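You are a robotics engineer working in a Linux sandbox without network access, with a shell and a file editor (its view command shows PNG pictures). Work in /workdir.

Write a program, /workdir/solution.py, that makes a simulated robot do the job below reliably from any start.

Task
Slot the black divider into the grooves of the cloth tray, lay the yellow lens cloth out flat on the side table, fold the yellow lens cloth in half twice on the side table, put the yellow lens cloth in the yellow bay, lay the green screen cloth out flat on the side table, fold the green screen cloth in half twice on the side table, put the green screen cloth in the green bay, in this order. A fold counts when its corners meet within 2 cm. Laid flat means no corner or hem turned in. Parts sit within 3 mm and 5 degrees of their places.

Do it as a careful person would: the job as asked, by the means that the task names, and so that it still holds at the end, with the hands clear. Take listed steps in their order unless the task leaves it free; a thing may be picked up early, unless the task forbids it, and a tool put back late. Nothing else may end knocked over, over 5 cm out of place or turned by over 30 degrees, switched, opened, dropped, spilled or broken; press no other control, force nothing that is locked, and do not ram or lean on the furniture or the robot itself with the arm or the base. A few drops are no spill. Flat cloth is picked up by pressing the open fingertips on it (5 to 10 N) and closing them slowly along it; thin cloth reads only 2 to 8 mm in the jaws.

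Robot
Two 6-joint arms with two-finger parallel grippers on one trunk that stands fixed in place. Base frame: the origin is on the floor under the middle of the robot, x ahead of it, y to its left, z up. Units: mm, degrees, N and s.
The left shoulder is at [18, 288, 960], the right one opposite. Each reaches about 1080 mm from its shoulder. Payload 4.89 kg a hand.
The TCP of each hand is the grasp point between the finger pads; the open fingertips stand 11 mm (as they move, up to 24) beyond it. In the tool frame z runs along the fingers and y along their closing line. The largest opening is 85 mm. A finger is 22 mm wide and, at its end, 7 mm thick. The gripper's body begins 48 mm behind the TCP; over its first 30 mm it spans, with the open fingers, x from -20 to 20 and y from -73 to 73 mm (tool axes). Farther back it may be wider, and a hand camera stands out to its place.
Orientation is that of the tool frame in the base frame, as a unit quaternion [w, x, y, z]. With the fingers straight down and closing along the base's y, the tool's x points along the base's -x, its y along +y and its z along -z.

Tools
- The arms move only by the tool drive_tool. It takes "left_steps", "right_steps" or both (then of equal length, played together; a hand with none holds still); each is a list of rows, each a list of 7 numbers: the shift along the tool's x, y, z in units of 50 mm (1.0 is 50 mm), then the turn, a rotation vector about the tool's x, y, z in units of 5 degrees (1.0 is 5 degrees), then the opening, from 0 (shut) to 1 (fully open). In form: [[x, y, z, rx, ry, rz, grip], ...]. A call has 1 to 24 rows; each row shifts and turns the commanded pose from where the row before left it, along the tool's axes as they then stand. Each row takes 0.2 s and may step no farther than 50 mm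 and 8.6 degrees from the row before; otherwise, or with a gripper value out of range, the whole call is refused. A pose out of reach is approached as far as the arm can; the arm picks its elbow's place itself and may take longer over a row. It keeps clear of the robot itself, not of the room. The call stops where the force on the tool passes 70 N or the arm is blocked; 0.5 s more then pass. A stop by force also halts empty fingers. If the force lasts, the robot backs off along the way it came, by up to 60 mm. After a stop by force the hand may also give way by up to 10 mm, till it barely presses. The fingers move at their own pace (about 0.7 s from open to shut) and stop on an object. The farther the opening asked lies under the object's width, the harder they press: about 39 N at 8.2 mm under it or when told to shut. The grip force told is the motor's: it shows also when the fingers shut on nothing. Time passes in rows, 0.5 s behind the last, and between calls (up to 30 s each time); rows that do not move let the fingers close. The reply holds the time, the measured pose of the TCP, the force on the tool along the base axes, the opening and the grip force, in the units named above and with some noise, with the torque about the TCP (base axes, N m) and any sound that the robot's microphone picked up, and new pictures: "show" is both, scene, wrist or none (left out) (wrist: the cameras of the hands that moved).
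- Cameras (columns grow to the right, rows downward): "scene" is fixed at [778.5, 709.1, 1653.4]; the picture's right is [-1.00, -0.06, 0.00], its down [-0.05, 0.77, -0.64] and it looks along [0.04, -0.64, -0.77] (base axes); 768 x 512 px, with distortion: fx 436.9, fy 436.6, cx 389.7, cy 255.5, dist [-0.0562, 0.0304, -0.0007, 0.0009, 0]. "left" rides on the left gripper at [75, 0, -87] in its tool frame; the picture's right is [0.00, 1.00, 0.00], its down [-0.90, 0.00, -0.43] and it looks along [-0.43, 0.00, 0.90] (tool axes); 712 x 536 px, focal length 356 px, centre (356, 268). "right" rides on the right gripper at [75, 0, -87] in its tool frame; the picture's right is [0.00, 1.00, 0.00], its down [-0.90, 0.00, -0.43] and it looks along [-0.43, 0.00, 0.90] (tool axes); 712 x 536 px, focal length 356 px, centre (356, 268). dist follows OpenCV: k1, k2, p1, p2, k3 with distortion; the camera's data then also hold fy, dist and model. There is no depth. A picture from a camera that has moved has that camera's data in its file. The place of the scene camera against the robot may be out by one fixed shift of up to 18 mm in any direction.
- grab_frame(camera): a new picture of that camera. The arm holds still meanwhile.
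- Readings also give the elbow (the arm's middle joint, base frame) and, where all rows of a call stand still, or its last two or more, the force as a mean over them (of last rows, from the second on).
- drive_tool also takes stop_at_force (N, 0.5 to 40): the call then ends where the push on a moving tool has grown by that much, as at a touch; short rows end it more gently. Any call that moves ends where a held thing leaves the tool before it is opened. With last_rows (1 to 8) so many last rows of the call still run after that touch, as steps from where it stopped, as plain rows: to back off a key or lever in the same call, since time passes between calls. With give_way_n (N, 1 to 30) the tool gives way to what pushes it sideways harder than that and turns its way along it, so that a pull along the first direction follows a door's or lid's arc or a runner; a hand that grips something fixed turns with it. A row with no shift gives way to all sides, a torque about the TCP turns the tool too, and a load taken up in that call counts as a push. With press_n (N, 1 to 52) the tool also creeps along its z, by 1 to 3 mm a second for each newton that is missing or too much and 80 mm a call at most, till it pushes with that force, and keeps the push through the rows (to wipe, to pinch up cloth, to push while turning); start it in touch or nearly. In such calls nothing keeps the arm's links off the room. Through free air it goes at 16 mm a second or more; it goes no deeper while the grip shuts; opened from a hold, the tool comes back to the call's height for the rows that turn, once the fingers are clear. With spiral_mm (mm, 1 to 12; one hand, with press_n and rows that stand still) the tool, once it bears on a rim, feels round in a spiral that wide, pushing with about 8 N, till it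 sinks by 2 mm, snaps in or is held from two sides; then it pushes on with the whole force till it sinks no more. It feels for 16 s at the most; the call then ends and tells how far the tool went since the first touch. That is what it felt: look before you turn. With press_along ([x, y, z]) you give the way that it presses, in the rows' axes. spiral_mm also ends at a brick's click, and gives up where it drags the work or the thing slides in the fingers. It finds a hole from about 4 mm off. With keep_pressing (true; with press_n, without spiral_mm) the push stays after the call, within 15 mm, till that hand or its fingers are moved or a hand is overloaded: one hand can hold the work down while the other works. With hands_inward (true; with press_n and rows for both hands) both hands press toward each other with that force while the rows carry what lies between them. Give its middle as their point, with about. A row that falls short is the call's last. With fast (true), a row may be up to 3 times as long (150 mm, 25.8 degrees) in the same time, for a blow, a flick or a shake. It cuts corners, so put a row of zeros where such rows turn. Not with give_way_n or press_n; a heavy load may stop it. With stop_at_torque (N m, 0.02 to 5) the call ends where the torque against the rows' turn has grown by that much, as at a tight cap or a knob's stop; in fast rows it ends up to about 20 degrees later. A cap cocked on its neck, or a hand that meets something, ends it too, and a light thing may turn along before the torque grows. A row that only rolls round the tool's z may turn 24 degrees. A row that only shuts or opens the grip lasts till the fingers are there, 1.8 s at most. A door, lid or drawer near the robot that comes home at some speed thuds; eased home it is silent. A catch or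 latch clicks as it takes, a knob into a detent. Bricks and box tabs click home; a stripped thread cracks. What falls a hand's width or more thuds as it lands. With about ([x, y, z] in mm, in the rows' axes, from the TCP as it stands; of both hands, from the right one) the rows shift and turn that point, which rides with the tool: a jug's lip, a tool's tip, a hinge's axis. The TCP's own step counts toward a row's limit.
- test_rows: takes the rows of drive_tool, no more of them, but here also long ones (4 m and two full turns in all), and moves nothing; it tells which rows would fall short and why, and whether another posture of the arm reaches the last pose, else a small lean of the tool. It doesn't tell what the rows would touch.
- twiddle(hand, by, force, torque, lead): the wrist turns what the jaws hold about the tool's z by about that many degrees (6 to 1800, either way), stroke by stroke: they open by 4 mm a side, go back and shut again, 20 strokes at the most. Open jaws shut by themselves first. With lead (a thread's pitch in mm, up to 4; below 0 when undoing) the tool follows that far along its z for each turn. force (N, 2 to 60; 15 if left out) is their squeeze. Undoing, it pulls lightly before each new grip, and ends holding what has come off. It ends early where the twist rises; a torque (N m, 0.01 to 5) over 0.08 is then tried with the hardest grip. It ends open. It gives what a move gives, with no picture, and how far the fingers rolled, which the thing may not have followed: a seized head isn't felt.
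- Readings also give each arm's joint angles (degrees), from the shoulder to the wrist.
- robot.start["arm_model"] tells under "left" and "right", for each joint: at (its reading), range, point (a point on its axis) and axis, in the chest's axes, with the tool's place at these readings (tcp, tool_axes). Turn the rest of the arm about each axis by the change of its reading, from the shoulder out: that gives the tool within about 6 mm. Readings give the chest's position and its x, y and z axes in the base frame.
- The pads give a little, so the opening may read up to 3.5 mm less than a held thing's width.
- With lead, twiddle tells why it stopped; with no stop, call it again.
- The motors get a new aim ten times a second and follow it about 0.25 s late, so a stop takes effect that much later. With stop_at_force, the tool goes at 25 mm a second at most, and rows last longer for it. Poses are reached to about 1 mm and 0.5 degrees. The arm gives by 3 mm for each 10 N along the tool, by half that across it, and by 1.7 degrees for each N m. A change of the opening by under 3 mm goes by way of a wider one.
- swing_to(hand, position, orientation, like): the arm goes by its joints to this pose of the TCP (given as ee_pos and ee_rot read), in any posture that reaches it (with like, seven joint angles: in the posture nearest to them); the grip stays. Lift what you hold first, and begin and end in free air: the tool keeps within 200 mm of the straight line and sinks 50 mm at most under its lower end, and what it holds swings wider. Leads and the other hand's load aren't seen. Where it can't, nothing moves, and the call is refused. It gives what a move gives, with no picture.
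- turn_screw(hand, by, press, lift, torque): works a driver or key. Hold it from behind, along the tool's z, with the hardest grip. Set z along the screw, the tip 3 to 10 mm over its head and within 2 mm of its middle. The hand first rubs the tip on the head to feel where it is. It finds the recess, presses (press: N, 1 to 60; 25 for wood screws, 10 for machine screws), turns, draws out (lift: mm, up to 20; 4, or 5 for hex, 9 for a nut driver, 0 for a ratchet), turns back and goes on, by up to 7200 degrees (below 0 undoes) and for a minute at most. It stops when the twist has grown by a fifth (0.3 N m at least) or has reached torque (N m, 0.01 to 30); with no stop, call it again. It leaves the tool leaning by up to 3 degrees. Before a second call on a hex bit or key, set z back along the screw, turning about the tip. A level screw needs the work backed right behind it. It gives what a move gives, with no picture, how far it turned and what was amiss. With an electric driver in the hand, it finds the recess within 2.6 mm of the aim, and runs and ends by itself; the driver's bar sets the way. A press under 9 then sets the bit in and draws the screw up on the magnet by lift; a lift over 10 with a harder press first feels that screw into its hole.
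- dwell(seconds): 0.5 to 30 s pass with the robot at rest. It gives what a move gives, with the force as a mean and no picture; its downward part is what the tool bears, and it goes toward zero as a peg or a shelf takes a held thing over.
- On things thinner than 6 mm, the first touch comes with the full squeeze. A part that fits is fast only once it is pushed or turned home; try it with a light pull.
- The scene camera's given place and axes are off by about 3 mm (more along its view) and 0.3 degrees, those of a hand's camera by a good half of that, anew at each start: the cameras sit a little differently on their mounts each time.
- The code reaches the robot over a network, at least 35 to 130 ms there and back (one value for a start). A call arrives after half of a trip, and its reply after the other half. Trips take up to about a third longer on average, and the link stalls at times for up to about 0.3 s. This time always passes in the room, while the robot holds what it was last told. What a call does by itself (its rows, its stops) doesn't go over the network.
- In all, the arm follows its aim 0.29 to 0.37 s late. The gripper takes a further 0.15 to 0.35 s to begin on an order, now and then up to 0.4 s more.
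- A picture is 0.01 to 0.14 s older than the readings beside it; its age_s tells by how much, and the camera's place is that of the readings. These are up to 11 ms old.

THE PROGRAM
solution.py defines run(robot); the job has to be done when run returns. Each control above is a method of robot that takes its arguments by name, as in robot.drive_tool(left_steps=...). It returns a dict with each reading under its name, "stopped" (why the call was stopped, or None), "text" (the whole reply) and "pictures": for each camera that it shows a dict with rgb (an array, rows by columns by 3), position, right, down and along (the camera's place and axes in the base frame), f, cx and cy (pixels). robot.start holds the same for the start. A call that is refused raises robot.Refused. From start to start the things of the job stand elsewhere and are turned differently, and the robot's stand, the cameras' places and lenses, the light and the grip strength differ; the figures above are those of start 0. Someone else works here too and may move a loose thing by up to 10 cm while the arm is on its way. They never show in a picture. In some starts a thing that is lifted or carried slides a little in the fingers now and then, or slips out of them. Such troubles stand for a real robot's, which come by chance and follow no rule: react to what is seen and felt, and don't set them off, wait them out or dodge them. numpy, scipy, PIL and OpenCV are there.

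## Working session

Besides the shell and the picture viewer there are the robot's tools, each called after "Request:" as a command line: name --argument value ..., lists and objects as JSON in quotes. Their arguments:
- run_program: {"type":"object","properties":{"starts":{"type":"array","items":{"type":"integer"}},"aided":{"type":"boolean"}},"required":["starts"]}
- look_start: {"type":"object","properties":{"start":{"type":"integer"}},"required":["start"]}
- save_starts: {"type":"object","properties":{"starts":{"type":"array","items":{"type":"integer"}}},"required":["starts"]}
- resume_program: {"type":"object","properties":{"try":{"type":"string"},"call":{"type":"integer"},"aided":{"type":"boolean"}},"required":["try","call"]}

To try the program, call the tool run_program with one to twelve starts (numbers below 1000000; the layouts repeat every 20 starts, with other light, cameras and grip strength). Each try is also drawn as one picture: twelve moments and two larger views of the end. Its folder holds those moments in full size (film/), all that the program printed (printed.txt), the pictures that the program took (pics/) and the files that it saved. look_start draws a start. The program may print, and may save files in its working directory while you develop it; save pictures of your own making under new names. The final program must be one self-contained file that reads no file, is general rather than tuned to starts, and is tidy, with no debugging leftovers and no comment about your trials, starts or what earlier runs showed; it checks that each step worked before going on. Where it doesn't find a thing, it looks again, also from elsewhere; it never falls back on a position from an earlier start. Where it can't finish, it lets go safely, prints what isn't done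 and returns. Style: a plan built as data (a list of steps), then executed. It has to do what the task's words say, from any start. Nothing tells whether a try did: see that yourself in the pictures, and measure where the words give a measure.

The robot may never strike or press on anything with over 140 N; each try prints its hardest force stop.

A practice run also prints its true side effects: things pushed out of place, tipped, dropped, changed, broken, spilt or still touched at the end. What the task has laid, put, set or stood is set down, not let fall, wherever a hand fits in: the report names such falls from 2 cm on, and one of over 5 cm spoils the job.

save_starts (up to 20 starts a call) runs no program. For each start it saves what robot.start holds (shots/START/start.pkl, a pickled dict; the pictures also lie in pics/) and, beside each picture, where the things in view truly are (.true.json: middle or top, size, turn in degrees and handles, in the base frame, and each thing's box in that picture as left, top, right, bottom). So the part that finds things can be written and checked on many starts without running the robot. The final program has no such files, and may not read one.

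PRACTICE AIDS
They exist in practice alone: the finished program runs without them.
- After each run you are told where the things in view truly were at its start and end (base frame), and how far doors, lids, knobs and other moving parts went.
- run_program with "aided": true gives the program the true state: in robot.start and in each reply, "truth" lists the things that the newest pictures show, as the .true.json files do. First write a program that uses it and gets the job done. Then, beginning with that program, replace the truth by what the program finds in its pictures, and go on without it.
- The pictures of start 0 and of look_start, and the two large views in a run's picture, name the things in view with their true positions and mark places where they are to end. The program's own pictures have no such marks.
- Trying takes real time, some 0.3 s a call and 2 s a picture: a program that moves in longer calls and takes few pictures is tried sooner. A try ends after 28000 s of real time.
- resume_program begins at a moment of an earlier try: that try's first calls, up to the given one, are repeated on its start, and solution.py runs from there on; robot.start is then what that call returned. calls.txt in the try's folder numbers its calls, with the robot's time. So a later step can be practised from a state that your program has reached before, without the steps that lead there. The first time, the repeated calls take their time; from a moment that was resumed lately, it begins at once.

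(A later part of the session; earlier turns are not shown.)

View /tmp/a.png

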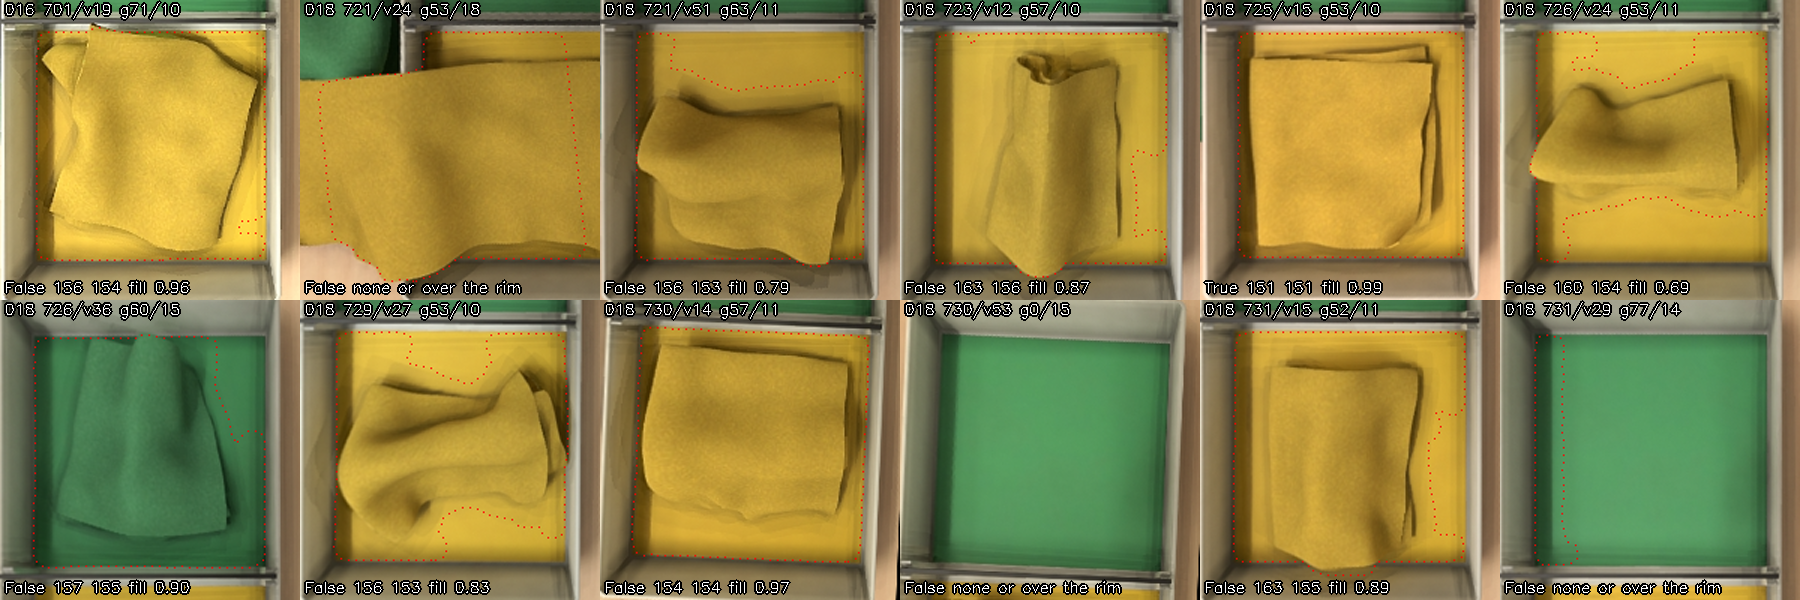

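```bash
cd /workdir && ls dev && wc -l dev/core.py dev/table.py dev/cloth.py dev/main.py dev/dbg.py && cat dev/core.py
```

```text
an17.py
an17b.py
bay.py
build.py
cloth.py
cloth_010.py
core.py
corners.py
dbg.py
exp1.py
exp2.py
exp3.py
exp4.py
exp5.py
exp6.py
f1.py
fake.py
g.png
g2.png
grid.py
halves.py
lib0.py
lint.py
m0.png
m12.png
m18.png
m6.png
main.py
mont.py
old
pic.py
picks.py
slide.py
stats.py
stows.py
sum.py
t1.py
t2.py
t3.py
t4.py
table.py
vis.py
x13.py
x14.py
x15.py
x16.py
x17.py
x18.py
  342 dev/core.py
  534 dev/table.py
  541 dev/cloth.py
   60 dev/main.py
   68 dev/dbg.py
 1545 total
"""Slot the divider into the cloth tray, then lay out, fold and stow the yellow and the green cloth.

Lengths are in mm and angles in degrees, in the robot's base frame; heights are above the side table.
"""
import itertools
import re
from collections import Counter, namedtuple
from functools import partial

import cv2
import numpy as np
from scipy.optimize import differential_evolution
from scipy.spatial.transform import Rotation

HANDS = ("left", "right")
SIDE = {"left": 1.0, "right": -1.0}
OTHER = {"left": "right", "right": "left"}
UP = np.array([0.0, 0.0, 1.0])
FULL_GAP = 85.0
TIP = 24.0  # closed fingertips beyond the TCP
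HELD = 0.7  # the jaws hold something when they stay this much wider than asked


class Setback(Exception):
    """A step did not work out; it can be tried again."""


# ---------------------------------------------------------------- geometry

def norm(v):
    return np.linalg.norm(v, axis=-1)


def unit(v):
    v = np.asarray(v, float)
    return v / max(norm(v), 1e-9)


def heading(v):
    return float(np.degrees(np.arctan2(v[1], v[0])))


def toward(angle):
    return np.array([np.cos(np.radians(angle)), np.sin(np.radians(angle))])


def wrap(angle, period=360.0):
    return (angle + period / 2) % period - period / 2


def across(v):
    return np.array([-v[1], v[0]])


def jaw_yaw(line, near):
    """The yaw nearest to near at which the jaws close along the line."""
    return near + wrap(heading(line) - 90 - near, 180)


def tool_axes(yaw, lean=(0.0, 0.0)):
    """Fingers down, turned by yaw; lean is the way the fingertips slant, a level vector in degrees."""
    slant = Rotation.from_rotvec([lean[1], -lean[0], 0.0], degrees=True)
    return (slant * Rotation.from_euler("z", yaw, degrees=True)).as_matrix() @ np.diag([-1.0, 1.0, -1.0])


def fit_line(points):
    middle = points.mean(0)
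    way = np.linalg.svd(points - middle, full_matrices=False)[2][0]
    return middle, way * np.sign(way @ (points[-1] - points[0]))


def crossing(first, second):
    (p, u), (q, v) = first, second
    return p + u * np.linalg.lstsq(np.stack([u, -v], 1), q - p, rcond=None)[0][0]


def patch(middle, way, length, width):
    """Points that cover a rectangle."""
    a, b = np.meshgrid(np.arange(-length / 2, length / 2 + 1, 2), np.arange(-width / 2, width / 2 + 1, 2))
    return middle + a.reshape(-1, 1) * way + b.reshape(-1, 1) * across(way)


def fit_quad(border):
    """Where the four sides of an outline cross: near right, far right, far left, near left."""
    box = cv2.boxPoints(cv2.minAreaRect(border.astype(np.float32))).astype(float)
    if cv2.contourArea(box.astype(np.float32), True) < 0:
        box = box[::-1]
    for reach in (25, 8):
        lines = []
        for a, b in zip(box, np.roll(box, -1, 0)):
            way = unit(b - a)
            share = (border - a) @ way / max(norm(b - a), 1.0)
            near = border[(abs(share - 0.5) < 0.4) & (abs((border - a) @ across(way)) < reach)]
            if len(near) > 20:
                line = cv2.fitLine(near.astype(np.float32), cv2.DIST_HUBER, 0, 0.01, 0.01).ravel()
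                a, way = line[2:], line[:2]
            lines.append((a, way))
        box = np.array([crossing(lines[k - 1], lines[k]) for k in range(4)], float)
    return np.roll(box, -np.argmin(box.sum(1)), 0)


class Box(namedtuple("Box", "middle way length width")):
    """A level rectangle; way runs along its length."""

    @classmethod
    def around(cls, points):
        middle, (a, b), angle = cv2.minAreaRect(np.asarray(points, np.float32))
        return cls(np.array(middle), toward(angle + 90 * (b > a)), max(a, b) + 1, min(a, b) + 1)

    def holds(self, points, margin=0.0):
        offset = points - self.middle
        return (abs(offset @ self.way) < self.length / 2 + margin) & (abs(offset @ across(self.way)) < self.width / 2 + margin)


# ---------------------------------------------------------------- arms

class Arms:
    """Both arms, moved by poses in the base frame. A pose is a TCP position and the tool's axes."""

    def __init__(self, robot):
        self.robot = robot
        self.now = dict(robot.start)
        self.grip = {h: min(self.gap(h), FULL_GAP) for h in HANDS}
        self.grip = {h: (0.0 if self.now[h + "_gripper_force"] > 5 else self.grip[h]) for h in HANDS}  #D
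        self.aim = {h: self.measured(h) for h in HANDS}  #D
        chest, axes = np.array(self.now["chest position"]), np.array(self.now["chest axes"])
        self.base = {h: chest + np.array(self.now["arm_model"][h]["point"][0]) @ axes for h in HANDS}

    def measured(self, hand):
        w, x, y, z = self.now[hand + "_ee_rot"]
        return np.array(self.now[hand + "_ee_pos"], float), Rotation.from_quat([x, y, z, w]).as_matrix()

    def gap(self, hand):
        return self.now[hand + "_finger_gap"]

    def holds(self, hand):
        return self.gap(hand) > self.grip[hand] + HELD

    def tip(self, hand):
        p, axes = self.measured(hand)
        return p + TIP * axes[:, 2]

    def shifted(self, hand, shift):
        p, axes = self.measured(hand)
        return p + shift, axes

    def yaw(self, hand):
        axes = self.measured(hand)[1]
        slant = Rotation.align_vectors([-UP], [axes[:, 2]])[0].as_matrix()
        return heading(-(slant @ axes)[:, 0])

    def span(self, hand, p, axes):
        """How far upper arm and forearm have to stretch for this pose."""
        wrist = p - 242.0 * axes[:, 2] - self.base[hand]
        bearing = heading(wrist) + SIDE[hand] * np.degrees(np.arcsin(min(134.0 / norm(wrist[:2]), 1.0)))
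        out = np.append(toward(bearing), 0.0)
        link = unit(np.cross(axes[:, 2], np.cross(UP, out)))
        wrist = wrist - 100.0 * link * np.sign(link @ out)
        return float(np.hypot(wrist @ out, wrist[2]))

    def pose(self, hand, tip, yaw, level_jaws=False, lean=(0.0, 0.0)):
        """The most upright pose with the closed fingertips at tip, or None if that is out of reach."""
        tip = np.asarray(tip, float)
        way = unit((tip - self.base[hand])[:2])
        if level_jaws:
            way = toward(yaw) * np.sign(toward(yaw) @ way)
        for slant in range(46):
            axes = tool_axes(yaw, way * slant + lean)
            p = tip - TIP * axes[:, 2]
            if self.span(hand, p, axes) < 800.0:
                return p, axes
        return None

    def drive(self, rows, show="none", **options):
        """Play rows for one or both hands; gives the reply and the number of rows that were played."""
        count = max(len(steps) for steps in rows.values())
        for first in range(0, count, 24):
            reply = self.robot.drive_tool(show=show if first + 24 >= count else "none", **options,
                                          **{h + "_steps": steps[first:first + 24] for h, steps in rows.items()})
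            dcall(self, reply, rows)  #D
            self.now.update(reply)
            if reply["stopped"]:
                row = re.search(r"row (\d+)", reply["stopped"])
                count = min(count, first + (int(row.group(1)) if row else 1))
                break
        self.grip.update({h: steps[-1][6] * FULL_GAP for h, steps in rows.items()})
        return reply, count

    def rows(self, stages, step, turn, gaps):
        """Rows through the stages, easing into the last, and the stage that each row belongs to."""
        hands = [h for h in HANDS if any(h in stage for stage in stages)]
        at = {h: self.measured(h) for h in hands}
        rows, owner = {h: [] for h in hands}, []
        for index, stage in enumerate(stages):
            goal = {h: stage.get(h, at[h]) for h in hands}
            turns = {h: Rotation.from_matrix(at[h][1].T @ goal[h][1]).as_rotvec(degrees=True) for h in hands}
            length = max(norm(goal[h][0] - at[h][0]) for h in hands)
            count = int(np.ceil(max(length / step, max(map(norm, turns.values())) / turn, 0.01)))
            shares = [1.0] * count + [0.3] * int(index == len(stages) - 1 and length / count > 12)
            owner += [index] * len(shares)
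            for h in hands:
                axes, grip = at[h][1], gaps.get(h, self.grip[h]) / FULL_GAP
                for share in np.array(shares) / sum(shares):
                    shift = axes.T @ (goal[h][0] - at[h][0]) * share
                    rows[h].append([float(v) for v in (*shift / 50, *turns[h] * share / 5, grip)])
                    axes = axes @ Rotation.from_rotvec(turns[h] * share, degrees=True).as_matrix()
            at = goal
        self.aim.update(at)  #D
        return rows, owner

    def move(self, *stages, step=45.0, turn=8.4, rest=0, gaps=None, holding=(), **options):
        """Each stage maps hands to poses; the hands pass through the stages together."""
        if any(pose is None for stage in stages for pose in stage.values()):
            raise Setback("a place is out of reach")
        for _ in range(4):
            rows, owner = self.rows(stages, step, turn, gaps or {})
            reply, played = self.drive({h: r + [[0.0] * 6 + r[-1][6:]] * rest for h, r in rows.items()}, **options)
            if not all(map(self.holds, holding)):
                raise Setback("the grip was lost")
            if "left the tool" not in (reply["stopped"] or ""):
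                break
            stages = stages[owner[min(played, len(owner)) - 1]:]
        if reply["stopped"] and "stop_at_force" not in options and "left the tool" not in reply["stopped"]:
            raise Setback("an arm was stopped: " + reply["stopped"])
        if not reply["stopped"] and any(norm(self.measured(h)[0] - p) > 30 for h, (p, _) in stages[-1].items()):
            raise Setback("an arm fell short")
        return reply

    def touch(self, hand, pose, force=4.0, press=None):
        """Go slowly toward a pose; tells whether something was met, and then leans on it with press."""
        met = bool(self.move({hand: pose}, step=4, stop_at_force=force)["stopped"])
        if met and press:
            self.fingers({hand: [self.grip[hand]] * 4}, press_n=press)
        return met

    def fingers(self, gaps, **options):
        """One still row for each opening."""
        return self.drive({h: [[0.0] * 6 + [float(g) / FULL_GAP] for g in np.atleast_1d(gap)] for h, gap in gaps.items()}, **options)[0]

    def pictures(self, poses, *by_way_of, **options):
        """Go to the poses and take a picture with each of those hands."""
        shots = self.move(*by_way_of, poses, rest=1, show="wrist", **options)["pictures"]
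        return [shots[h] if h in shots else self.robot.grab_frame(camera=h)["pictures"][h] for h in poses]


# ---------------------------------------------------------------- pictures

ORIGIN = np.array([480.0, -660.0])
SHAPE = (680, 1320)
GRID = np.stack(np.meshgrid(np.arange(SHAPE[0]), np.arange(SHAPE[1]), indexing="ij"), -1) + ORIGIN
LINE = 12  # a dark bar up to this wide is a line
COLOURS = {"yellow": (36, 64, 0.54, 0.15), "green": (95, 170, 0.25, 0.08)}  # hue range, least saturation and value


def cell(points):
    index = np.round(np.asarray(points) - ORIGIN).astype(int)
    return np.clip(index[..., 0], 0, SHAPE[0] - 1), np.clip(index[..., 1], 0, SHAPE[1] - 1)


def sample(picture, points):
    """The colours that a hand camera sees at a 2-d array of points, and where the open fingers leave them in view."""
    offset = points - np.asarray(picture["position"])
    depth = np.maximum(offset @ picture["along"], 1.0)
    x, y = offset @ picture["right"] / depth, offset @ picture["down"] / depth
    column, row = (picture["f"] * x + picture["cx"]).astype(np.float32), (picture["f"] * y + picture["cy"]).astype(np.float32)
    rows, columns = picture["rgb"].shape[:2]
    fingers = (y > 0.66) | (y > 0.11 + 0.7 * np.maximum(abs(x) - 0.47, 0)) & (abs(x) > 0.3 + 0.6 * np.maximum(y - 0.33, 0))
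    seen = (column > 2) & (column < columns - 3) & (row > 2) & (row < rows - 3) & ~fingers
    return cv2.remap(picture["rgb"], column, row, cv2.INTER_LINEAR), seen


def grown(mask, radius):
    """A mask widened by a radius, or narrowed by a negative one."""
    if radius < 0:
        return ~grown(~mask, -radius)
    return cv2.distanceTransform((~mask).astype(np.uint8), cv2.DIST_L2, 5) <= radius + 0.01


def regions(mask, least):
    """The connected regions of at least that area, largest first."""
    count, labels, stats, _ = cv2.connectedComponentsWithStats(mask.astype(np.uint8))
    areas = stats[:, cv2.CC_STAT_AREA]
    return [labels == k for k in sorted(range(1, count), key=lambda k: -areas[k]) if areas[k] >= least]


def outline(region):
    """A region's border, counter-clockwise, a point every millimetre."""
    contours = cv2.findContours(region.astype(np.uint8), cv2.RETR_EXTERNAL, cv2.CHAIN_APPROX_NONE)[0]
    points = max(contours, key=cv2.contourArea)[:, 0, ::-1] + ORIGIN
    if cv2.contourArea(points.astype(np.float32), True) < 0:
        points = points[::-1]
    points = (np.roll(points, 1, 0) + 2 * points + np.roll(points, -1, 0)) / 4
    closed = np.vstack([points, points[:1]])
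    length = np.append(0, np.cumsum(norm(np.diff(closed, axis=0))))
    return np.stack([np.interp(np.arange(0, length[-1], 1.0), length, closed[:, k]) for k in (0, 1)], 1)


class TopView:
    """A picture redrawn on the level plane at z, a pixel to the millimetre."""

    def __init__(self, picture, z):
        self.rgb, self.seen = sample(picture, np.dstack([GRID, np.full(SHAPE, z)]))
        smooth = cv2.GaussianBlur(self.rgb, (0, 0), 0.8).astype(np.float32) / 255
        self.hue, self.saturation, self.value = cv2.split(cv2.cvtColor(smooth, cv2.COLOR_RGB2HSV))
        warm = (self.hue > 12) & (self.hue < 42) & (self.saturation > 0.16) & (self.saturation < 0.54)
        self.light = np.percentile(self.value[warm], 80) if warm.any() else 1.0
        lit = warm & (self.value > 0.9 * self.light)
        tint = np.median(self.saturation[lit]) if lit.any() else 0.3
        glare = (self.value > 0.97) & (self.saturation < 0.5)
        self.wood = self.seen & (glare | warm & (self.saturation > 0.7 * tint) & (self.value > 0.45 * self.light))

    def colour(self, name):
        low, high, saturation, value = COLOURS[name]
        return (self.hue > low) & (self.hue < high) & (self.saturation > saturation) & (self.value > value)

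    def cool(self):
        """Green or blue."""
        return (self.hue > 80) & (self.hue < 270) & (self.saturation > 0.25) & (self.value > 0.1 * self.light)

    def grain(self):
        """The strength of fine detail; a weave has much more of it than a smooth face of the same colour."""
        shade = np.log(self.rgb.sum(2, dtype=np.float32) + 20)
        return cv2.medianBlur(np.clip(5000 * abs(shade - cv2.GaussianBlur(shade, (0, 0), 1.5)), 0, 255).astype(np.uint8), 13)

    def lines(self, width):
        """How much darker than both their sides lines up to that width are; zero elsewhere."""
        around = cv2.morphologyEx(self.value, cv2.MORPH_CLOSE, np.ones((width, width))) + 1e-3
        darkest = cv2.erode(self.value, np.ones((7, 7)))
        return ((self.value < (around + darkest) / 2) & (darkest < 0.7 * around) & ~grown(self.cool(), 2)) * (1 - self.value / around)

    def black(self):
        """Narrow faces that are very dark, or dark and, unlike shadows on the wood, grey."""
        red, _, blue = cv2.split(cv2.GaussianBlur(self.rgb.astype(np.float32), (0, 0), 1.0) + 4)
        grey = blue / red > 1.08 * np.median((blue / red)[self.wood] if self.wood.any() else 0.7)
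        dark = (self.value < np.where(grey, 0.5, 0.33) * self.light) & ~self.cool()
        wide = grown(grown(dark | ~self.seen, -38), 50)
        return grown(grown(dark & self.seen & ~wide, -1), 1)


def agreed(views, masks):
    """Where all the views that see a place have it in their masks."""
    return np.any([v.seen for v in views], 0) & np.all([mask | ~v.seen for v, mask in zip(views, masks)], 0)
```

```bash
cd /workdir && cat dev/main.py dev/dbg.py dev/build.py dev/bay.py dev/f1.py dev/x16.py
```

```text
# ---------------------------------------------------------------- the plan

TIME_LIMIT = 4000.0
Step = namedtuple("Step", "what act done tries needs_last", defaults=(False,))


def plan(table):
    """The steps of the job, and those that tidy up whether or not the job got done."""
    divider = Divider(table)
    stand = Stand(table, divider)
    job = [Step("find the table and the tray", table.survey, lambda: table.felt, 3),
           Step("slot the divider into the tray", divider.slot, divider.seated, 8),
           Step("slide the divider's stand out of the way", stand.park, stand.is_parked, 4)]
    for colour in ("yellow", "green"):
        cloth = Cloth(table, colour)
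        job += [Step(f"lay the {colour} cloth out flat", cloth.lay_out, cloth.lies_flat, 70),
                Step(f"fold the {colour} cloth in half", cloth.fold_toward, partial(cloth.is_folded, 1), 10, True),
                Step(f"fold the {colour} cloth in half again", cloth.fold_across, partial(cloth.is_folded, 2), 10, True),
                Step(f"put the {colour} cloth in the {colour} bay", cloth.stow, cloth.is_stowed, 6, True)]
    tidying = [Step("slide the divider's stand back", stand.put_back, stand.is_back, 4),
               Step("take the hands clear", table.withdraw, table.hands_clear, 2)]
    return job, tidying


def carry_out(steps, table, deadline):
    """Do and check each step; after a failure go back to the last step whose result still holds. Gives what is left."""
    def guarded(call):
        try:
            return call()
        except (Setback, table.arms.robot.Refused) as trouble:
            say("SETBACK", trouble)  #D
            if call != table.free_hands:
                guarded(table.free_hands)
            return False

    index, tries = 0, Counter()
    while index < len(steps) and tries[index] < steps[index].tries and table.arms.now["clock"] < deadline:
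        if dtime(deadline): break  #D
        say("STEP", steps[index].what, tries[index], "clk %.0f" % table.arms.now["clock"])  #D
        tries[index] += 1
        guarded(steps[index].act)
        if guarded(steps[index].done):
            index += 1
            continue
        while steps[index].needs_last and not guarded(steps[index - 1].done):
            index -= 1
    return steps[index:]


def run(robot):
    table = Table(Arms(robot))
    job, tidying = plan(table)
    job = dplan(job, table)  #D
    left = carry_out(job, table, TIME_LIMIT)
    if table.felt:
        left += [rest for step in tidying for rest in carry_out([step], table, np.inf)]
    say("END", len(left), "clk %.0f real %.0f" % (table.arms.now["clock"], time.time() - _T0))  #D
    print("Not done: " + "; ".join(step.what for step in left) if left else "All steps are done and checked.")


import os, time, sys, pickle, builtins, traceback
START=int(os.getcwd().split('start')[-1].split('_')[0]) if 'start' in os.getcwd() else -1
_LOG=open('log.txt','a',buffering=1) if START>=0 else sys.stdout
def say(*a): builtins.print(*a,file=_LOG)
def caller():
    f=sys._getframe(2)
    return (f.f_back if f.f_code.co_name=='grasp' else f).f_code.co_name
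_RNG=np.random.default_rng(abs(START)+7)
def vary(tag,*options):
    k=int(_RNG.integers(len(options))); say('VARY %s%d'%(tag,options.index(options[k]))); return options[k]
_T0=time.time(); _N=[0]; _K=[0]
def dcall(arms,r,rows):
    _N[0]+=1
    s='#%d t%.0f clk %.1f'%(_N[0],time.time()-_T0,r.get('clock',0))
    for h in rows:
        e=np.linalg.norm(np.array(r[h+'_ee_pos'])-arms.aim[h][0])
        s+=' %s[%d] %s e%.0f F%s g%.1f'%(h[0].upper(),len(rows[h]),np.round(r[h+'_ee_pos']).astype(int).tolist(),e,r[h+'_force'],r[h+'_finger_gap'])
    if r.get('stopped'): s+=' STOP '+str(r['stopped'])[:70]
    lines=[l for l in r['text'].split('\n') if not any(l.startswith(p) for p in('clock','left_','right_','chest','left joints','right joints','stopped in'))]
    if lines: s+=' || '+' '.join(lines)[:200]
    say(s)
def dpic(name,pic):
    _K[0]+=1; cv2.imwrite('d%02d_%s_%d.jpg'%(_K[0],name,START),pic['rgb'][::-1,::-1,::-1],[1,92])
def dshots(arms,name,cams):
    if SHOTS:
        for c in cams: dpic(name+c[0],arms.robot.grab_frame(camera=c)['pictures'][c])
def dtruth(arms,key,grab=False):
    t=arms.now.get('truth')
    if t is not None and grab: t=arms.robot.grab_frame(camera='scene').get('truth')
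    for o in t or []:
        if key in o['name']: say('   T',o['name'],o.get('centre'),o.get('yaw'),o.get('tilt'),o.get('foot_top_z'))
def dview(cloth,v,name):
    if v is None: say('  view none',name); return
    good=sorted(v.corners,key=lambda c:c.flaw)[:4]
    im=np.ascontiguousarray(v.views[0].rgb[:,:,::-1]).copy(); _K[0]+=1
    px=lambda p:(int(round(p[1]-ORIGIN[1])),int(round(p[0]-ORIGIN[0])))
    if name in('look','peek'):
        for p in v.border[::12]: cv2.circle(im,px(p),0,(0,0,255),-1)
        for c in v.corners:
            cv2.line(im,px(c.at+c.out*5),px(c.at+c.out*18),(255,0,0) if c.flaw<2.5 else (0,0,255),1)
        (x0,x1),(y0,y1)=(570,970),(-370,170)
    else:
        for p in v.quad: cv2.circle(im,px(p),1,(0,0,255),-1)
        (x0,x1),(y0,y1)=(580,800),(-220,110)
    im=im[int(x0-ORIGIN[0]):int(x1-ORIGIN[0]),int(y0-ORIGIN[1]):int(y1-ORIGIN[1])][::-1,::-1].copy()
    cr=np.percentile(v.creases[grown(v.region,-6)],[95,99.5]) if grown(v.region,-6).any() else (0,0)
    text='s%.0f m%.0f y%.0f c%.1f '%(v.side,v.missing.max(),v.stray,cr[1])+' '.join('%.0f'%l for l in v.lengths)
    cv2.putText(im,text,(4,im.shape[0]-8),0,0.45,(0,0,0),3); cv2.putText(im,text,(4,im.shape[0]-8),0,0.45,(255,255,255),1)
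    cv2.imwrite('d%02d_%s_%d.png'%(_K[0],name,START),im)
    say('  view d%02d'%_K[0],name,'side %.0f'%v.side,'sides',np.round(v.lengths).astype(int).tolist(),'miss',np.round(v.missing,1).tolist(),'stray %.1f crease %.1f %.1f'%(v.stray,*cr),'mid',np.round(v.middle).tolist(),'flaws',[round(c.flaw,1) for c in good])
    if name!='peek' and (name!='look' or v.side>225):
        pickle.dump(dict(colour=cloth.colour,z=cloth.table.z,pictures=_LAST[:]),open('v%02d_%s.pkl'%(_K[0],name),'wb'))
_LAST=[]
_pictures=Arms.pictures
def _dpictures(self,*a,**k):
    r=_pictures(self,*a,**k); _LAST[:]=r; return r
Arms.pictures=_dpictures
def dbay(cloth,picture):
    dpic('bay',picture)
    pickle.dump(dict(colour=cloth.colour,z=cloth.table.z,tray=tuple(cloth.table.tray),bare=cloth.bare,after=picture),open('v%02d_bay.pkl'%_K[0],'wb'))
def dfit(arms,pictures,rough):
    _K[0]+=1; t=[o for o in arms.now.get('truth') or [] if o['name']=='black divider']; say('   T',t and (t[0]['centre'],t[0]['yaw'],t[0]['tilt']))
    pickle.dump((pictures,tuple(rough),t),open('fit%02d.pkl'%_K[0],'wb'))
def dtime(deadline): return deadline<np.inf and time.time()-_T0>LIMIT
SHOTS=True; LIMIT=3300
def dplan(job,table): return job
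import sys,re
parts=['core','table','cloth','main']
src=''.join(open('dev/%s.py'%p).read() for p in parts)
if sys.argv[1]=='final':
    out=[];dedent=None
    for l in src.split('\n'):
        ind=len(l)-len(l.lstrip())
        if l.endswith('#D'):
            if l.strip().startswith('try:'): dedent=ind
            elif l.strip().startswith('finally:'): dedent=None
            continue
        out.append(l[4:] if dedent is not None else l)
    src='\n'.join(out)
else:
    src+=open('dev/dbg.py').read()+''.join(open(f).read() for f in sys.argv[2:])
compile(src,'solution.py','exec'); open('solution.py','w').write(src); print(len(src.split('\n')),'lines')
import sys,glob,pickle,types; sys.path.insert(0,'.')
import solution
from solution import *
solution.dbay=lambda *a:None
rows=[]
for f in sorted(sum([glob.glob(p) for p in sys.argv[2:]],[])):
    d=pickle.load(open(f,'rb')); col=d['colour']
    t=Table(None); t.tray=Box(*d['tray']); t.z=d['z']; t.over_tray=lambda:d['after']
    c=Cloth(t,col); c.bare=d.get('bare') or np.median(TopView(d['before'],t.z+FLOOR).grain()[t.bay(col).holds(GRID,-20)])
    said=[]; solution.say=lambda *a:said.append(a[0])
    ok=c.is_stowed(); r=c.in_tray(d['after']); v=TopView(d['after'],t.z+10); im=v.rgb.copy()
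    if r is not None:
        for p in outline(r)[::5]: im[cell(p)]=(255,0,0)
    i,j=cell(t.bay(col).middle); im=cv2.resize(im[i-100:i+100,j-100:j+100][::-1,::-1,::-1],None,fx=1.5,fy=1.5,interpolation=cv2.INTER_CUBIC)
    g=np.median(v.grain()[r]) if r is not None else 0
    for k,x in enumerate([f[5:].replace('_start',' ')[:11]+' g%.0f/%.0f'%(g,c.bare),str(ok)+said[0][3:]]): cv2.putText(im,x,(4,14+278*k),0,.5,(0,0,0),3); cv2.putText(im,x,(4,14+278*k),0,.5,(255,255,255),1)
    rows.append(im)
while len(rows)%6: rows.append(rows[0]*0)
cv2.imwrite(sys.argv[1],np.vstack([np.hstack(rows[i:i+6]) for i in range(0,len(rows),6)]))
exec(open('/workdir/dev/fake.py').read())
for colour in ('yellow','green'):
  for k in range(4):
    r,t,c=world(); v=c.see(show(r,'016_start701/v15_quarter.pkl'),7); c.peek=lambda *a:v; c.colour=colour
    g['xstow'](c,v)
r,t,c=world(); show(r,'016_start701/v10_look.pkl'); v=c.look()
for k in range(3):
    try: c.open_up(v)
    except Setback as e: print('SB',e)
c.lies_flat(); c.fold_toward(); c.view=c.see(show(r,'016_start701/v13_half.pkl')); print(g['_folded'](c.view,1)); c.fold_across()
show(r,'016_start701/v23_look.pkl'); c.colour,c.other='green','yellow'; c.look(); c.lay_out(); print(c.handle(c.look()))
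LIMIT=3600
_ORDER=[START%4]
def xstow(self,view):
    arms,table,hand=self.arms,self.table,'right'
    kind='ABCE'[_ORDER[0]%4]; _ORDER[0]+=1
    say('VARY S'+kind)
    bay=table.bay(self.colour)
    if kind in 'CE':
        way=unit(view.quad[1]+view.quad[2]-view.quad[0]-view.quad[3])
        goal=bay.way*np.sign(bay.way[0])
        if kind=='E': way,goal=across(way),across(goal)
        middle=view.quad.mean(0); yaw=jaw_yaw(way,45); G=vary('g',0.0,10.0)
        arms.move(*({hand:self.at(hand,middle,h,yaw,level_jaws=True)} for h in (70,4)),gaps={hand:80.0})
        arms.fingers({hand:[80.0]*6},press_n=8)
        arms.fingers({hand:np.linspace(80,G,20)},press_n=8)
        g0=arms.gap(hand); f0=arms.now['right_gripper_force']
        arms.move({hand:arms.shifted(hand,30*UP)},{hand:self.at(hand,middle,130,yaw)},step=15)
        say('PINCH stow',[('r',g0,arms.gap(hand))],f0,arms.now['right_gripper_force'])
        yaw=jaw_yaw(goal,45)
        arms.move({hand:self.at(hand,bay.middle,130,yaw,level_jaws=True)},step=30,rest=1)
        dshots(arms,'hang',[hand])
        arms.move({hand:self.at(hand,bay.middle,28,yaw,level_jaws=True)},step=14)
        arms.touch(hand,self.at(hand,bay.middle,FLOOR,yaw,level_jaws=True),force=2.5)
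        dshots(arms,'down',[hand])
        arms.fingers({hand:np.linspace(arms.gap(hand)+3,80,14)},press_n=3)
        arms.move({hand:arms.shifted(hand,100*UP)},step=20)
        return
    G=vary('g',6.0,6.0,0.0)
    if kind=='A':
        quad=self.push_to_edge(view,28)
        place,inward=np.array([table.edge+2,quad[[0,3],1].mean()]),np.array([1.0,0.0]); way=-across(bay.way)*np.sign(across(bay.way)[1]); off=CLOTH/4-37; wall=78
    else:
        quad=self.push_to_edge(view,33)
        inward=toward(45); place=np.array([table.edge-7,quad[0,1]+26]); way=unit(-across(bay.way)*np.sign(across(bay.way)[1])-bay.way*np.sign(bay.way[0])); off=86-44; wall=100
    yaw=jaw_yaw(inward,100); back=toward(90+SCOOP)
    arms.move(*({hand:self.at(hand,place+d*back[0]*inward,5+d*back[1],yaw,lean=SCOOP*inward)} for d in (110,50,0)),gaps={hand:72.0})
    arms.fingers({hand:[50.0,30.0,18.0,12.0,G,G]})
    g0=arms.gap(hand); f0=arms.now['right_gripper_force']
    arms.move({hand:self.at(hand,place+10*inward,50,yaw,lean=SCOOP*inward)},{hand:self.at(hand,place+(60,0),175,yaw,lean=20*inward)},step=20)
    say('PINCH stow',[('r',g0,arms.gap(hand))],f0,arms.now['right_gripper_force'])
    yaw=jaw_yaw(way,150)
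    def over(s,height): return {hand:self.at(hand,bay.middle+s*way,height,yaw,lean=-12*way)}
    arms.move(over(-wall-45,175),step=30,rest=1)
    dshots(arms,'hang',[hand])
    reply=arms.move(over(-wall,100),over(-wall/3,66),over(off,FLOOR+10),step=12)
    dshots(arms,'down',[hand])
    arms.fingers({hand:20.0})
    arms.move(over(off+11,24),over(off+20,60),over(off+24,110),step=12)
def dplan(job,table):
    more=[]
    for k in range(6):
        cloth=Cloth(table,'green')
        more+=[Step("lay the green cloth out flat",cloth.lay_out,cloth.lies_flat,70),Step("fold the green cloth in half",cloth.fold_toward,partial(cloth.is_folded,1),10,True),
               Step("fold the green cloth in half again",cloth.fold_across,partial(cloth.is_folded,2),10,True),Step("put the green cloth in the green bay",cloth.stow,cloth.is_stowed,6,True)]
    return job+more
_folded=ClothView.is_folded
ClothView.is_folded=lambda self,times: bool(np.all(abs(self.lengths-[CLOTH/2,CLOTH/times]*2)<16)) and self.stray<18
```

```bash
cd /workdir && sed -n 1,290p dev/cloth.py
```

```text
# ---------------------------------------------------------------- seeing cloth

CLOTH = 243.0
Grip = namedtuple("Grip", "edge out yaw")  # a point of the outline, the way out of the cloth there, and the hand's yaw


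class Corner:
    """A point of a cloth's outline, with how little it looks like one of the four sewn corners."""

    def __init__(self, view, index):
        border = view.border
        self.sides = [np.roll(border, -index, 0), np.roll(border[::-1], index + 1, 0)]
        lines = [fit_line(side[6:32]) for side in self.sides]
        self.hems = [way for _, way in lines]
        self.out = -unit(self.hems[0] + self.hems[1])
        near = np.vstack([side[:12] for side in self.sides])
        self.at = near[np.argmax(near @ self.out)]
        apex = crossing(*lines)
        blunt = min(norm(near - apex).min(), 30.0)
        if blunt < 5:
            self.at = (apex + self.at) / 2
        angle = np.degrees(np.arccos(np.clip(self.hems[0] @ self.hems[1], -1, 1)))
        straight = min(map(self.straight_run, self.sides))
        self.flaw = (max(abs(angle - 90) - 6, 0) / 8 + max(blunt - 3, 0) / 2 + max(50 - straight, 0) / 20
                     + max(view.creased(patch(self.at - 26 * self.out, self.out, 40, 60), 95) - 1.2, 0))

    def grip(self, near):
        return Grip(self.at, self.out, jaw_yaw(self.out, near))

    @staticmethod
    def straight_run(side):
        for length in range(20, 60, 5):
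            run = side[4:length]
            if np.abs((run - run[0]) @ across(unit(run[-1] - run[0]))).max() > 1.5 + 0.018 * length:
                break
        return length - 5


class ClothView:
    """One cloth as it lies on the table, seen from above."""

    def __init__(self, views, region):
        self.region, self.border = region, outline(region)
        self.side = np.sqrt(cv2.contourArea(self.border.astype(np.float32)))
        self.middle = self.border.mean(0)
        self.core = grown(region, -4)
        shades = [np.log(cv2.GaussianBlur(v.rgb.astype(np.float32).sum(2), (0, 0), 1.3) + 20) for v in views]
        seen = [grown(v.seen, -4) for v in views]
        self.creases = 100 * sum(np.hypot(*np.gradient(s)) * ok for s, ok in zip(shades, seen)) / np.maximum(sum(seen), 1)
        self.corners = [Corner(self, index) for index in self.sharp_points()]
        self.quad = quad = fit_quad(self.border)
        self.lengths = norm(np.roll(quad, -1, 0) - quad)
        self.tips = np.array([self.border[np.argmin(norm(self.border - corner))] for corner in quad])
        self.missing = norm(self.tips - quad)
        self.outs = [unit(unit(quad[k] - quad[k - 1]) + unit(quad[k] - quad[k - 3])) for k in range(4)]
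        self.stray = max(abs(cv2.pointPolygonTest(quad.astype(np.float32), tuple(p), True)) for p in self.border[::3])
        self.views = views  #D

    def creased(self, points, percentile):
        creases = self.creases[cell(points)][self.core[cell(points)]]
        return float(np.percentile(creases, percentile)) if len(creases) > 20 else 10.0

    def sharp_points(self):
        a, b = np.roll(self.border, 18, 0) - self.border, np.roll(self.border, -18, 0) - self.border
        angles = np.degrees(np.arctan2(b[:, 0] * a[:, 1] - b[:, 1] * a[:, 0], (a * b).sum(1))) % 360
        found = []
        for index in np.argsort(angles):
            if angles[index] < 145 and all(abs(wrap(index - other, len(angles))) > 22 for other in found):
                found.append(index)
        return found

    def is_sheet(self):
        """Spread out, though perhaps not to its very corners."""
        return self.side > CLOTH - 16 and self.lengths.min() > CLOTH - 32 and self.missing.max() < 45

    def is_flat(self):
        return self.side > CLOTH - 10 and self.lengths.min() > CLOTH - 14 and self.missing.max() < 7.5 and self.stray < 7.5

    def is_folded(self, times):
        """Layers that do not meet make the outline wider than half the cloth."""
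        excess = self.lengths - [CLOTH / 2, CLOTH / times] * 2
        return bool(np.all((excess < ((7, 12, 7, 12), (7, 12, 12, 7))[times - 1]) & (excess > -15))) and self.stray < 14


# ---------------------------------------------------------------- handling cloth

OPENING, BITE, TILT = 46.0, 9.0, 3.0  # a pinch: the jaws' opening, how far one finger starts off the hem, and their tilt
DEPTH = OPENING - BITE
OVERHANG, SCOOP = 34.0, 58.0  # a packet is clamped where it juts over the table's edge, with the tool leaning so far


class Cloth:
    """The work on one cloth. Each check leaves the view that the next piece of work starts from."""

    def __init__(self, table, colour):
        self.table, self.arms, self.colour = table, table.arms, colour
        self.at = table.at
        self.dice = np.random.default_rng(0)
        self.dice = np.random.default_rng(abs(START))  #D
        self.other = next(name for name in COLOURS if name != colour)
        self.foreign = np.zeros(SHAPE, bool)
        self.view = self.bare = None
        self.best, self.mends, self.clearings, self.bunched = 0.0, 0, 0, []

    def see(self, pictures, height=1.0, colour=None):
        table = self.table
        views = [TopView(picture, table.z + height) for picture in pictures]
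        mask = agreed(views, [v.colour(colour or self.colour) for v in views])
        self.foreign = grown(grown(agreed(views, [v.colour(self.other) for v in views]), -2), 6)
        found = regions(mask & ~table.tray.holds(GRID, 3), 2500)
        return ClothView(views, found[0]) if found else None

    def look_at(self, place):
        table = self.table
        poses = {h: self.at(h, (min(place[0], table.edge + 142), place[1] + SIDE[h] * 110), 310, 0) for h in HANDS}
        pictures = self.arms.pictures(poses, gaps=dict.fromkeys(HANDS, FULL_GAP))
        table.note([TopView(picture, table.z) for picture in pictures])
        return self.see(pictures)

    def look(self):
        """The cloth in both hands' cameras; it is searched for if it is not at the work spot."""
        table = self.table
        self.view = self.look_at((table.edge + 142, table.spot))
        if self.view is None:
            self.view = next(filter(None, map(self.see, table.overviews())), None)
        if self.view and abs(self.view.middle[1] - table.spot) > 150:
            self.view = self.look_at((self.view.middle[0], np.clip(self.view.middle[1], table.spot - 150, table.spot + 150)))
        dview(self, self.view, "look")  #D
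        return self.view

    def peek(self, hand, place):
        view = self.see(self.arms.pictures({hand: self.at(hand, place, 230, 0)}, gaps={hand: FULL_GAP}))
        if view is None:
            raise Setback(f"the {self.colour} cloth is not in view")
        dview(self, view, "peek")  #D
        return view

    def is_free(self, edge, out):
        """Whether the fingers find only this cloth and the bare table around this point of the outline."""
        finger, jaws = patch(edge + 15 * out, out, 16, 26), patch(edge - 11 * out, out, 68, 28)
        return finger[:, 0].max() > self.table.edge + 8 and not (
            (self.table.taken | self.foreign)[cell(jaws)].any() or self.table.tray.holds(jaws, 14).any())

    # -- single moves

    def pinch_poses(self, hand, grip, opening=OPENING):
        middle = grip.edge + grip.out * (BITE - opening / 2)
        return [self.at(hand, middle, height, grip.yaw, level_jaws=True, lean=-TILT * grip.out) for height in (70, 4)]

    def can_pinch(self, grips):
        return all(self.is_free(grip.edge, grip.out) and None not in self.pinch_poses(h, grip) for h, grip in grips.items())

    def work_jaws(self, outs, first, last, press):
        """Change the opening while pressing on the table, so that the inner finger stays where it is."""
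        rows, count = {}, 11
        for hand, out in outs.items():
            shift = self.arms.measured(hand)[1].T @ np.append(out, 0) * (last - first) / 2 / count / 50
            gaps = np.linspace(first, last, count + 1)[1:] / FULL_GAP
            rows[hand] = [[*map(float, shift), 0, 0, 0, float(gap)] for gap in gaps] + [[0.0] * 6 + [last / FULL_GAP]]
        self.arms.fingers(dict.fromkeys(outs, [first] * 3), press_n=press)
        self.arms.drive(rows, press_n=press)

    def pinch(self, grips, opening=OPENING):
        """One finger pins the cloth; the other starts just off its edge and slides up to the first. Tells whether that caught it."""
        arms, self.view = self.arms, None
        poses = {h: self.pinch_poses(h, grip, opening) for h, grip in grips.items()}
        idle = {h: self.table.aside(h) for h in HANDS if h not in grips and not arms.holds(h)}
        arms.move({**{h: poses[h][0] for h in grips}, **idle}, {h: poses[h][1] for h in grips}, gaps=dict.fromkeys(grips, opening))
        self.work_jaws({h: grip.out for h, grip in grips.items()}, opening, 0.0, 7)
        g0 = {h: arms.gap(h) for h in grips}  #D
        arms.move({h: arms.shifted(h, 20 * UP) for h in grips}, step=8)
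        say("PINCH", caller(), [(h[0], g0[h], arms.gap(h)) for h in grips])  #D
        return all(map(arms.holds, grips))

    def grasp(self, grips, opening=OPENING):
        if not self.pinch(grips, opening):
            raise Setback("the pinch missed the cloth")

    def iron(self, grips):
        """A pinch played backward: one finger pins the cloth, the other strokes it out to the hem."""
        arms, self.view, stroke = self.arms, None, 66.0
        poses = {h: [self.at(h, grip.edge, height, grip.yaw, level_jaws=True, lean=2 * grip.out) for height in (45, 5)]
                 for h, grip in grips.items()}
        arms.move(*({h: poses[h][k] for h in grips} for k in (0, 1)), gaps=dict.fromkeys(grips, 0.0))
        self.work_jaws({h: grip.out for h, grip in grips.items()}, 0.0, stroke, 6)
        arms.move({h: arms.shifted(h, 60 * UP) for h in grips}, step=25)

    def handle(self, view):
        """The point of a heap that is nearest to its middle and has nothing else beneath it."""
        table, points = self.table, GRID[view.core]
        crowded = grown(table.taken | ~grown(view.region, 2) & self.foreign, 45)[view.core]
        costs = norm(points - points.mean(0)) + 500 * crowded + 5000 * table.tray.holds(points, 45)
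        return points[np.argmin(costs)] if costs.min() < 5000 else None

    def carry_heap(self, middle, goal):
        """Take a cloth by its middle and let it down at another place."""
        arms, table, self.view = self.arms, self.table, None
        hand = "left" if middle[1] > table.spot + 50 else "right"
        yaw = table.tray_yaw() if table.tray.holds(middle) else 0.0
        arms.move({hand: self.at(hand, middle, 150, yaw), OTHER[hand]: table.aside(OTHER[hand])},
                  {hand: self.at(hand, middle, 62, yaw)}, gaps={hand: 60.0})
        arms.touch(hand, self.at(hand, middle, -10, yaw), force=5)
        arms.fingers({hand: np.linspace(60, 0, 12)}, press_n=7)
        arms.move({hand: self.at(hand, middle, 290, yaw)}, {hand: self.at(hand, goal, 290, 0)}, step=30, holding=[hand], rest=2)
        arms.move({hand: self.at(hand, goal, 60, 0)}, step=25, holding=[hand])
        arms.touch(hand, self.at(hand, goal, 15, 0))
        table.let_go({hand: np.zeros(2)})

    def fetch(self, view):
        """Bring the cloth to the work spot, from the table or out of the tray."""
        place = view and self.handle(view)
        self.carry_heap(self.find_in_tray() if place is None else place, (self.table.edge + 130, self.table.spot))

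    # -- from a heap to a sheet

    def pick_up(self, view):
        """Take the heap by the point that looks most like a free corner; the ends of a whole diagonal are sure to be corners.

        After it has hung bunched, the choice is left more to chance, and a small pinch takes only the upper layers.
        """
        def doubt(corner):
            return (min(corner.flaw, 9) + self.dice.uniform(0, 2 + 3 * len(self.bunched))
                    + max(corner.at[0] - self.table.edge - 300, 0) / 8 - 8 * (norm(view.border - corner.at).max() > 1.2 * CLOTH)
                    + 10 * any(norm(corner.at - held) < 70 for held in self.bunched[-1:]))
        opening, inside = (30.0, 22.0) if len(self.bunched) % 3 == 2 else (40.0, 0.0)
        for corner in sorted(view.corners, key=doubt):
            for hand in HANDS if corner.at[1] > self.table.spot else HANDS[::-1]:
                grip = corner.grip(0)
                if self.can_pinch({hand: grip}):
                    self.grasp({hand: grip._replace(edge=grip.edge - inside * grip.out)}, opening)
                    return hand
        self.fetch(view)
        raise Setback("no edge of the cloth was free")

    def trail(self, hand):
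        """Hang the cloth from one hand, then draw it out along the table."""
        arms, table, side = self.arms, self.table, SIDE[hand]
        x, start, tip = table.edge + 140, table.spot - side * 160, arms.tip(hand)
        arms.move({hand: self.at(hand, (min(tip[0], x + 50), tip[1]), 220, arms.yaw(hand))},
                  {hand: self.at(hand, (x, start), 335, 0)}, step=38, holding=[hand], rest=2)
        arms.move({hand: self.at(hand, (x, start + side * 285), 60, 0)},
                  {hand: self.at(hand, (x, start + side * 335), 35, 0, lean=(0, -side * 15))}, step=28, holding=[hand])

    def both(self, ahead, height, width, yaws):
        """The hands side by side over the work spot, so far beyond the table's front edge."""
        table = self.table
        middle = table.spot - table.away * max(width / 2 - 120, 0)
        return {h: self.at(h, (table.edge + ahead, middle + SIDE[h] * width / 2), height, yaws[h]) for h in HANDS}

    def level_yaws(self):
        """The hands' yaws once the line between them is turned parallel to the table's edge."""
        turn = wrap(90 - heading(self.arms.tip("left") - self.arms.tip("right")))
        return {h: wrap(self.arms.yaw(h) + turn) for h in HANDS}

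    def stretch(self, yaws, least):
        """Lift the cloth and part the hands till it is taut; gives the width at which it hangs easy."""
        arms = self.arms
        width = np.clip(norm(arms.tip("left") - arms.tip("right")) - 20, least, 250)
        arms.move(self.both(80, CLOTH + 4, width, yaws), step=35, holding=HANDS)
        arms.move(self.both(80, CLOTH + 4, 1.35 * CLOTH, yaws), step=2.5, stop_at_force=1.5, holding=HANDS)
        say("  taut at %.0f" % norm(arms.tip("left") - arms.tip("right")))  #D
        return norm(arms.tip("left") - arms.tip("right")) - 10

    def drape(self, width, yaws, end, low, turn=0):
        """Draw the cloth that hangs between the hands over the table's front edge onto the table."""
        path = [(-18, CLOTH + 4, 0), (-18, 120, 0), (end - 70, 35, 0.45), (end, low, 1)]
        self.arms.move(*(self.both(ahead, height, width, {h: yaws[h] + SIDE[h] * turn * share for h in HANDS})
                         for ahead, height, share in path), step=26, holding=HANDS)

    @staticmethod
    def hem_yaws(places):
        """The yaws at which the jaws close across the line between two places, cameras outward."""
        turn = wrap(heading(places["left"] - places["right"]) - 90)
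        return {h: turn - SIDE[h] * 90 for h in HANDS}

    def lay_down(self, width=None):
        """Lay the cloth down from two neighbouring corners."""
        yaws = {h: np.copysign(90, yaw) for h, yaw in self.level_yaws().items()}
        if width is None:
            width = self.stretch(yaws, 160)
        else:
            self.arms.move(self.both(80, CLOTH + 4, width, yaws), step=35, holding=HANDS)
        self.drape(width, yaws, CLOTH - 8, 4, 45)
        self.table.let_go({h: 50 * toward(SIDE[h] * 45) for h in HANDS})

    def open_up(self, view):
        """Hand the cloth on from tip to tip till the hands have two neighbouring corners, and lay it down from them."""
        arms, table = self.arms, self.table
```

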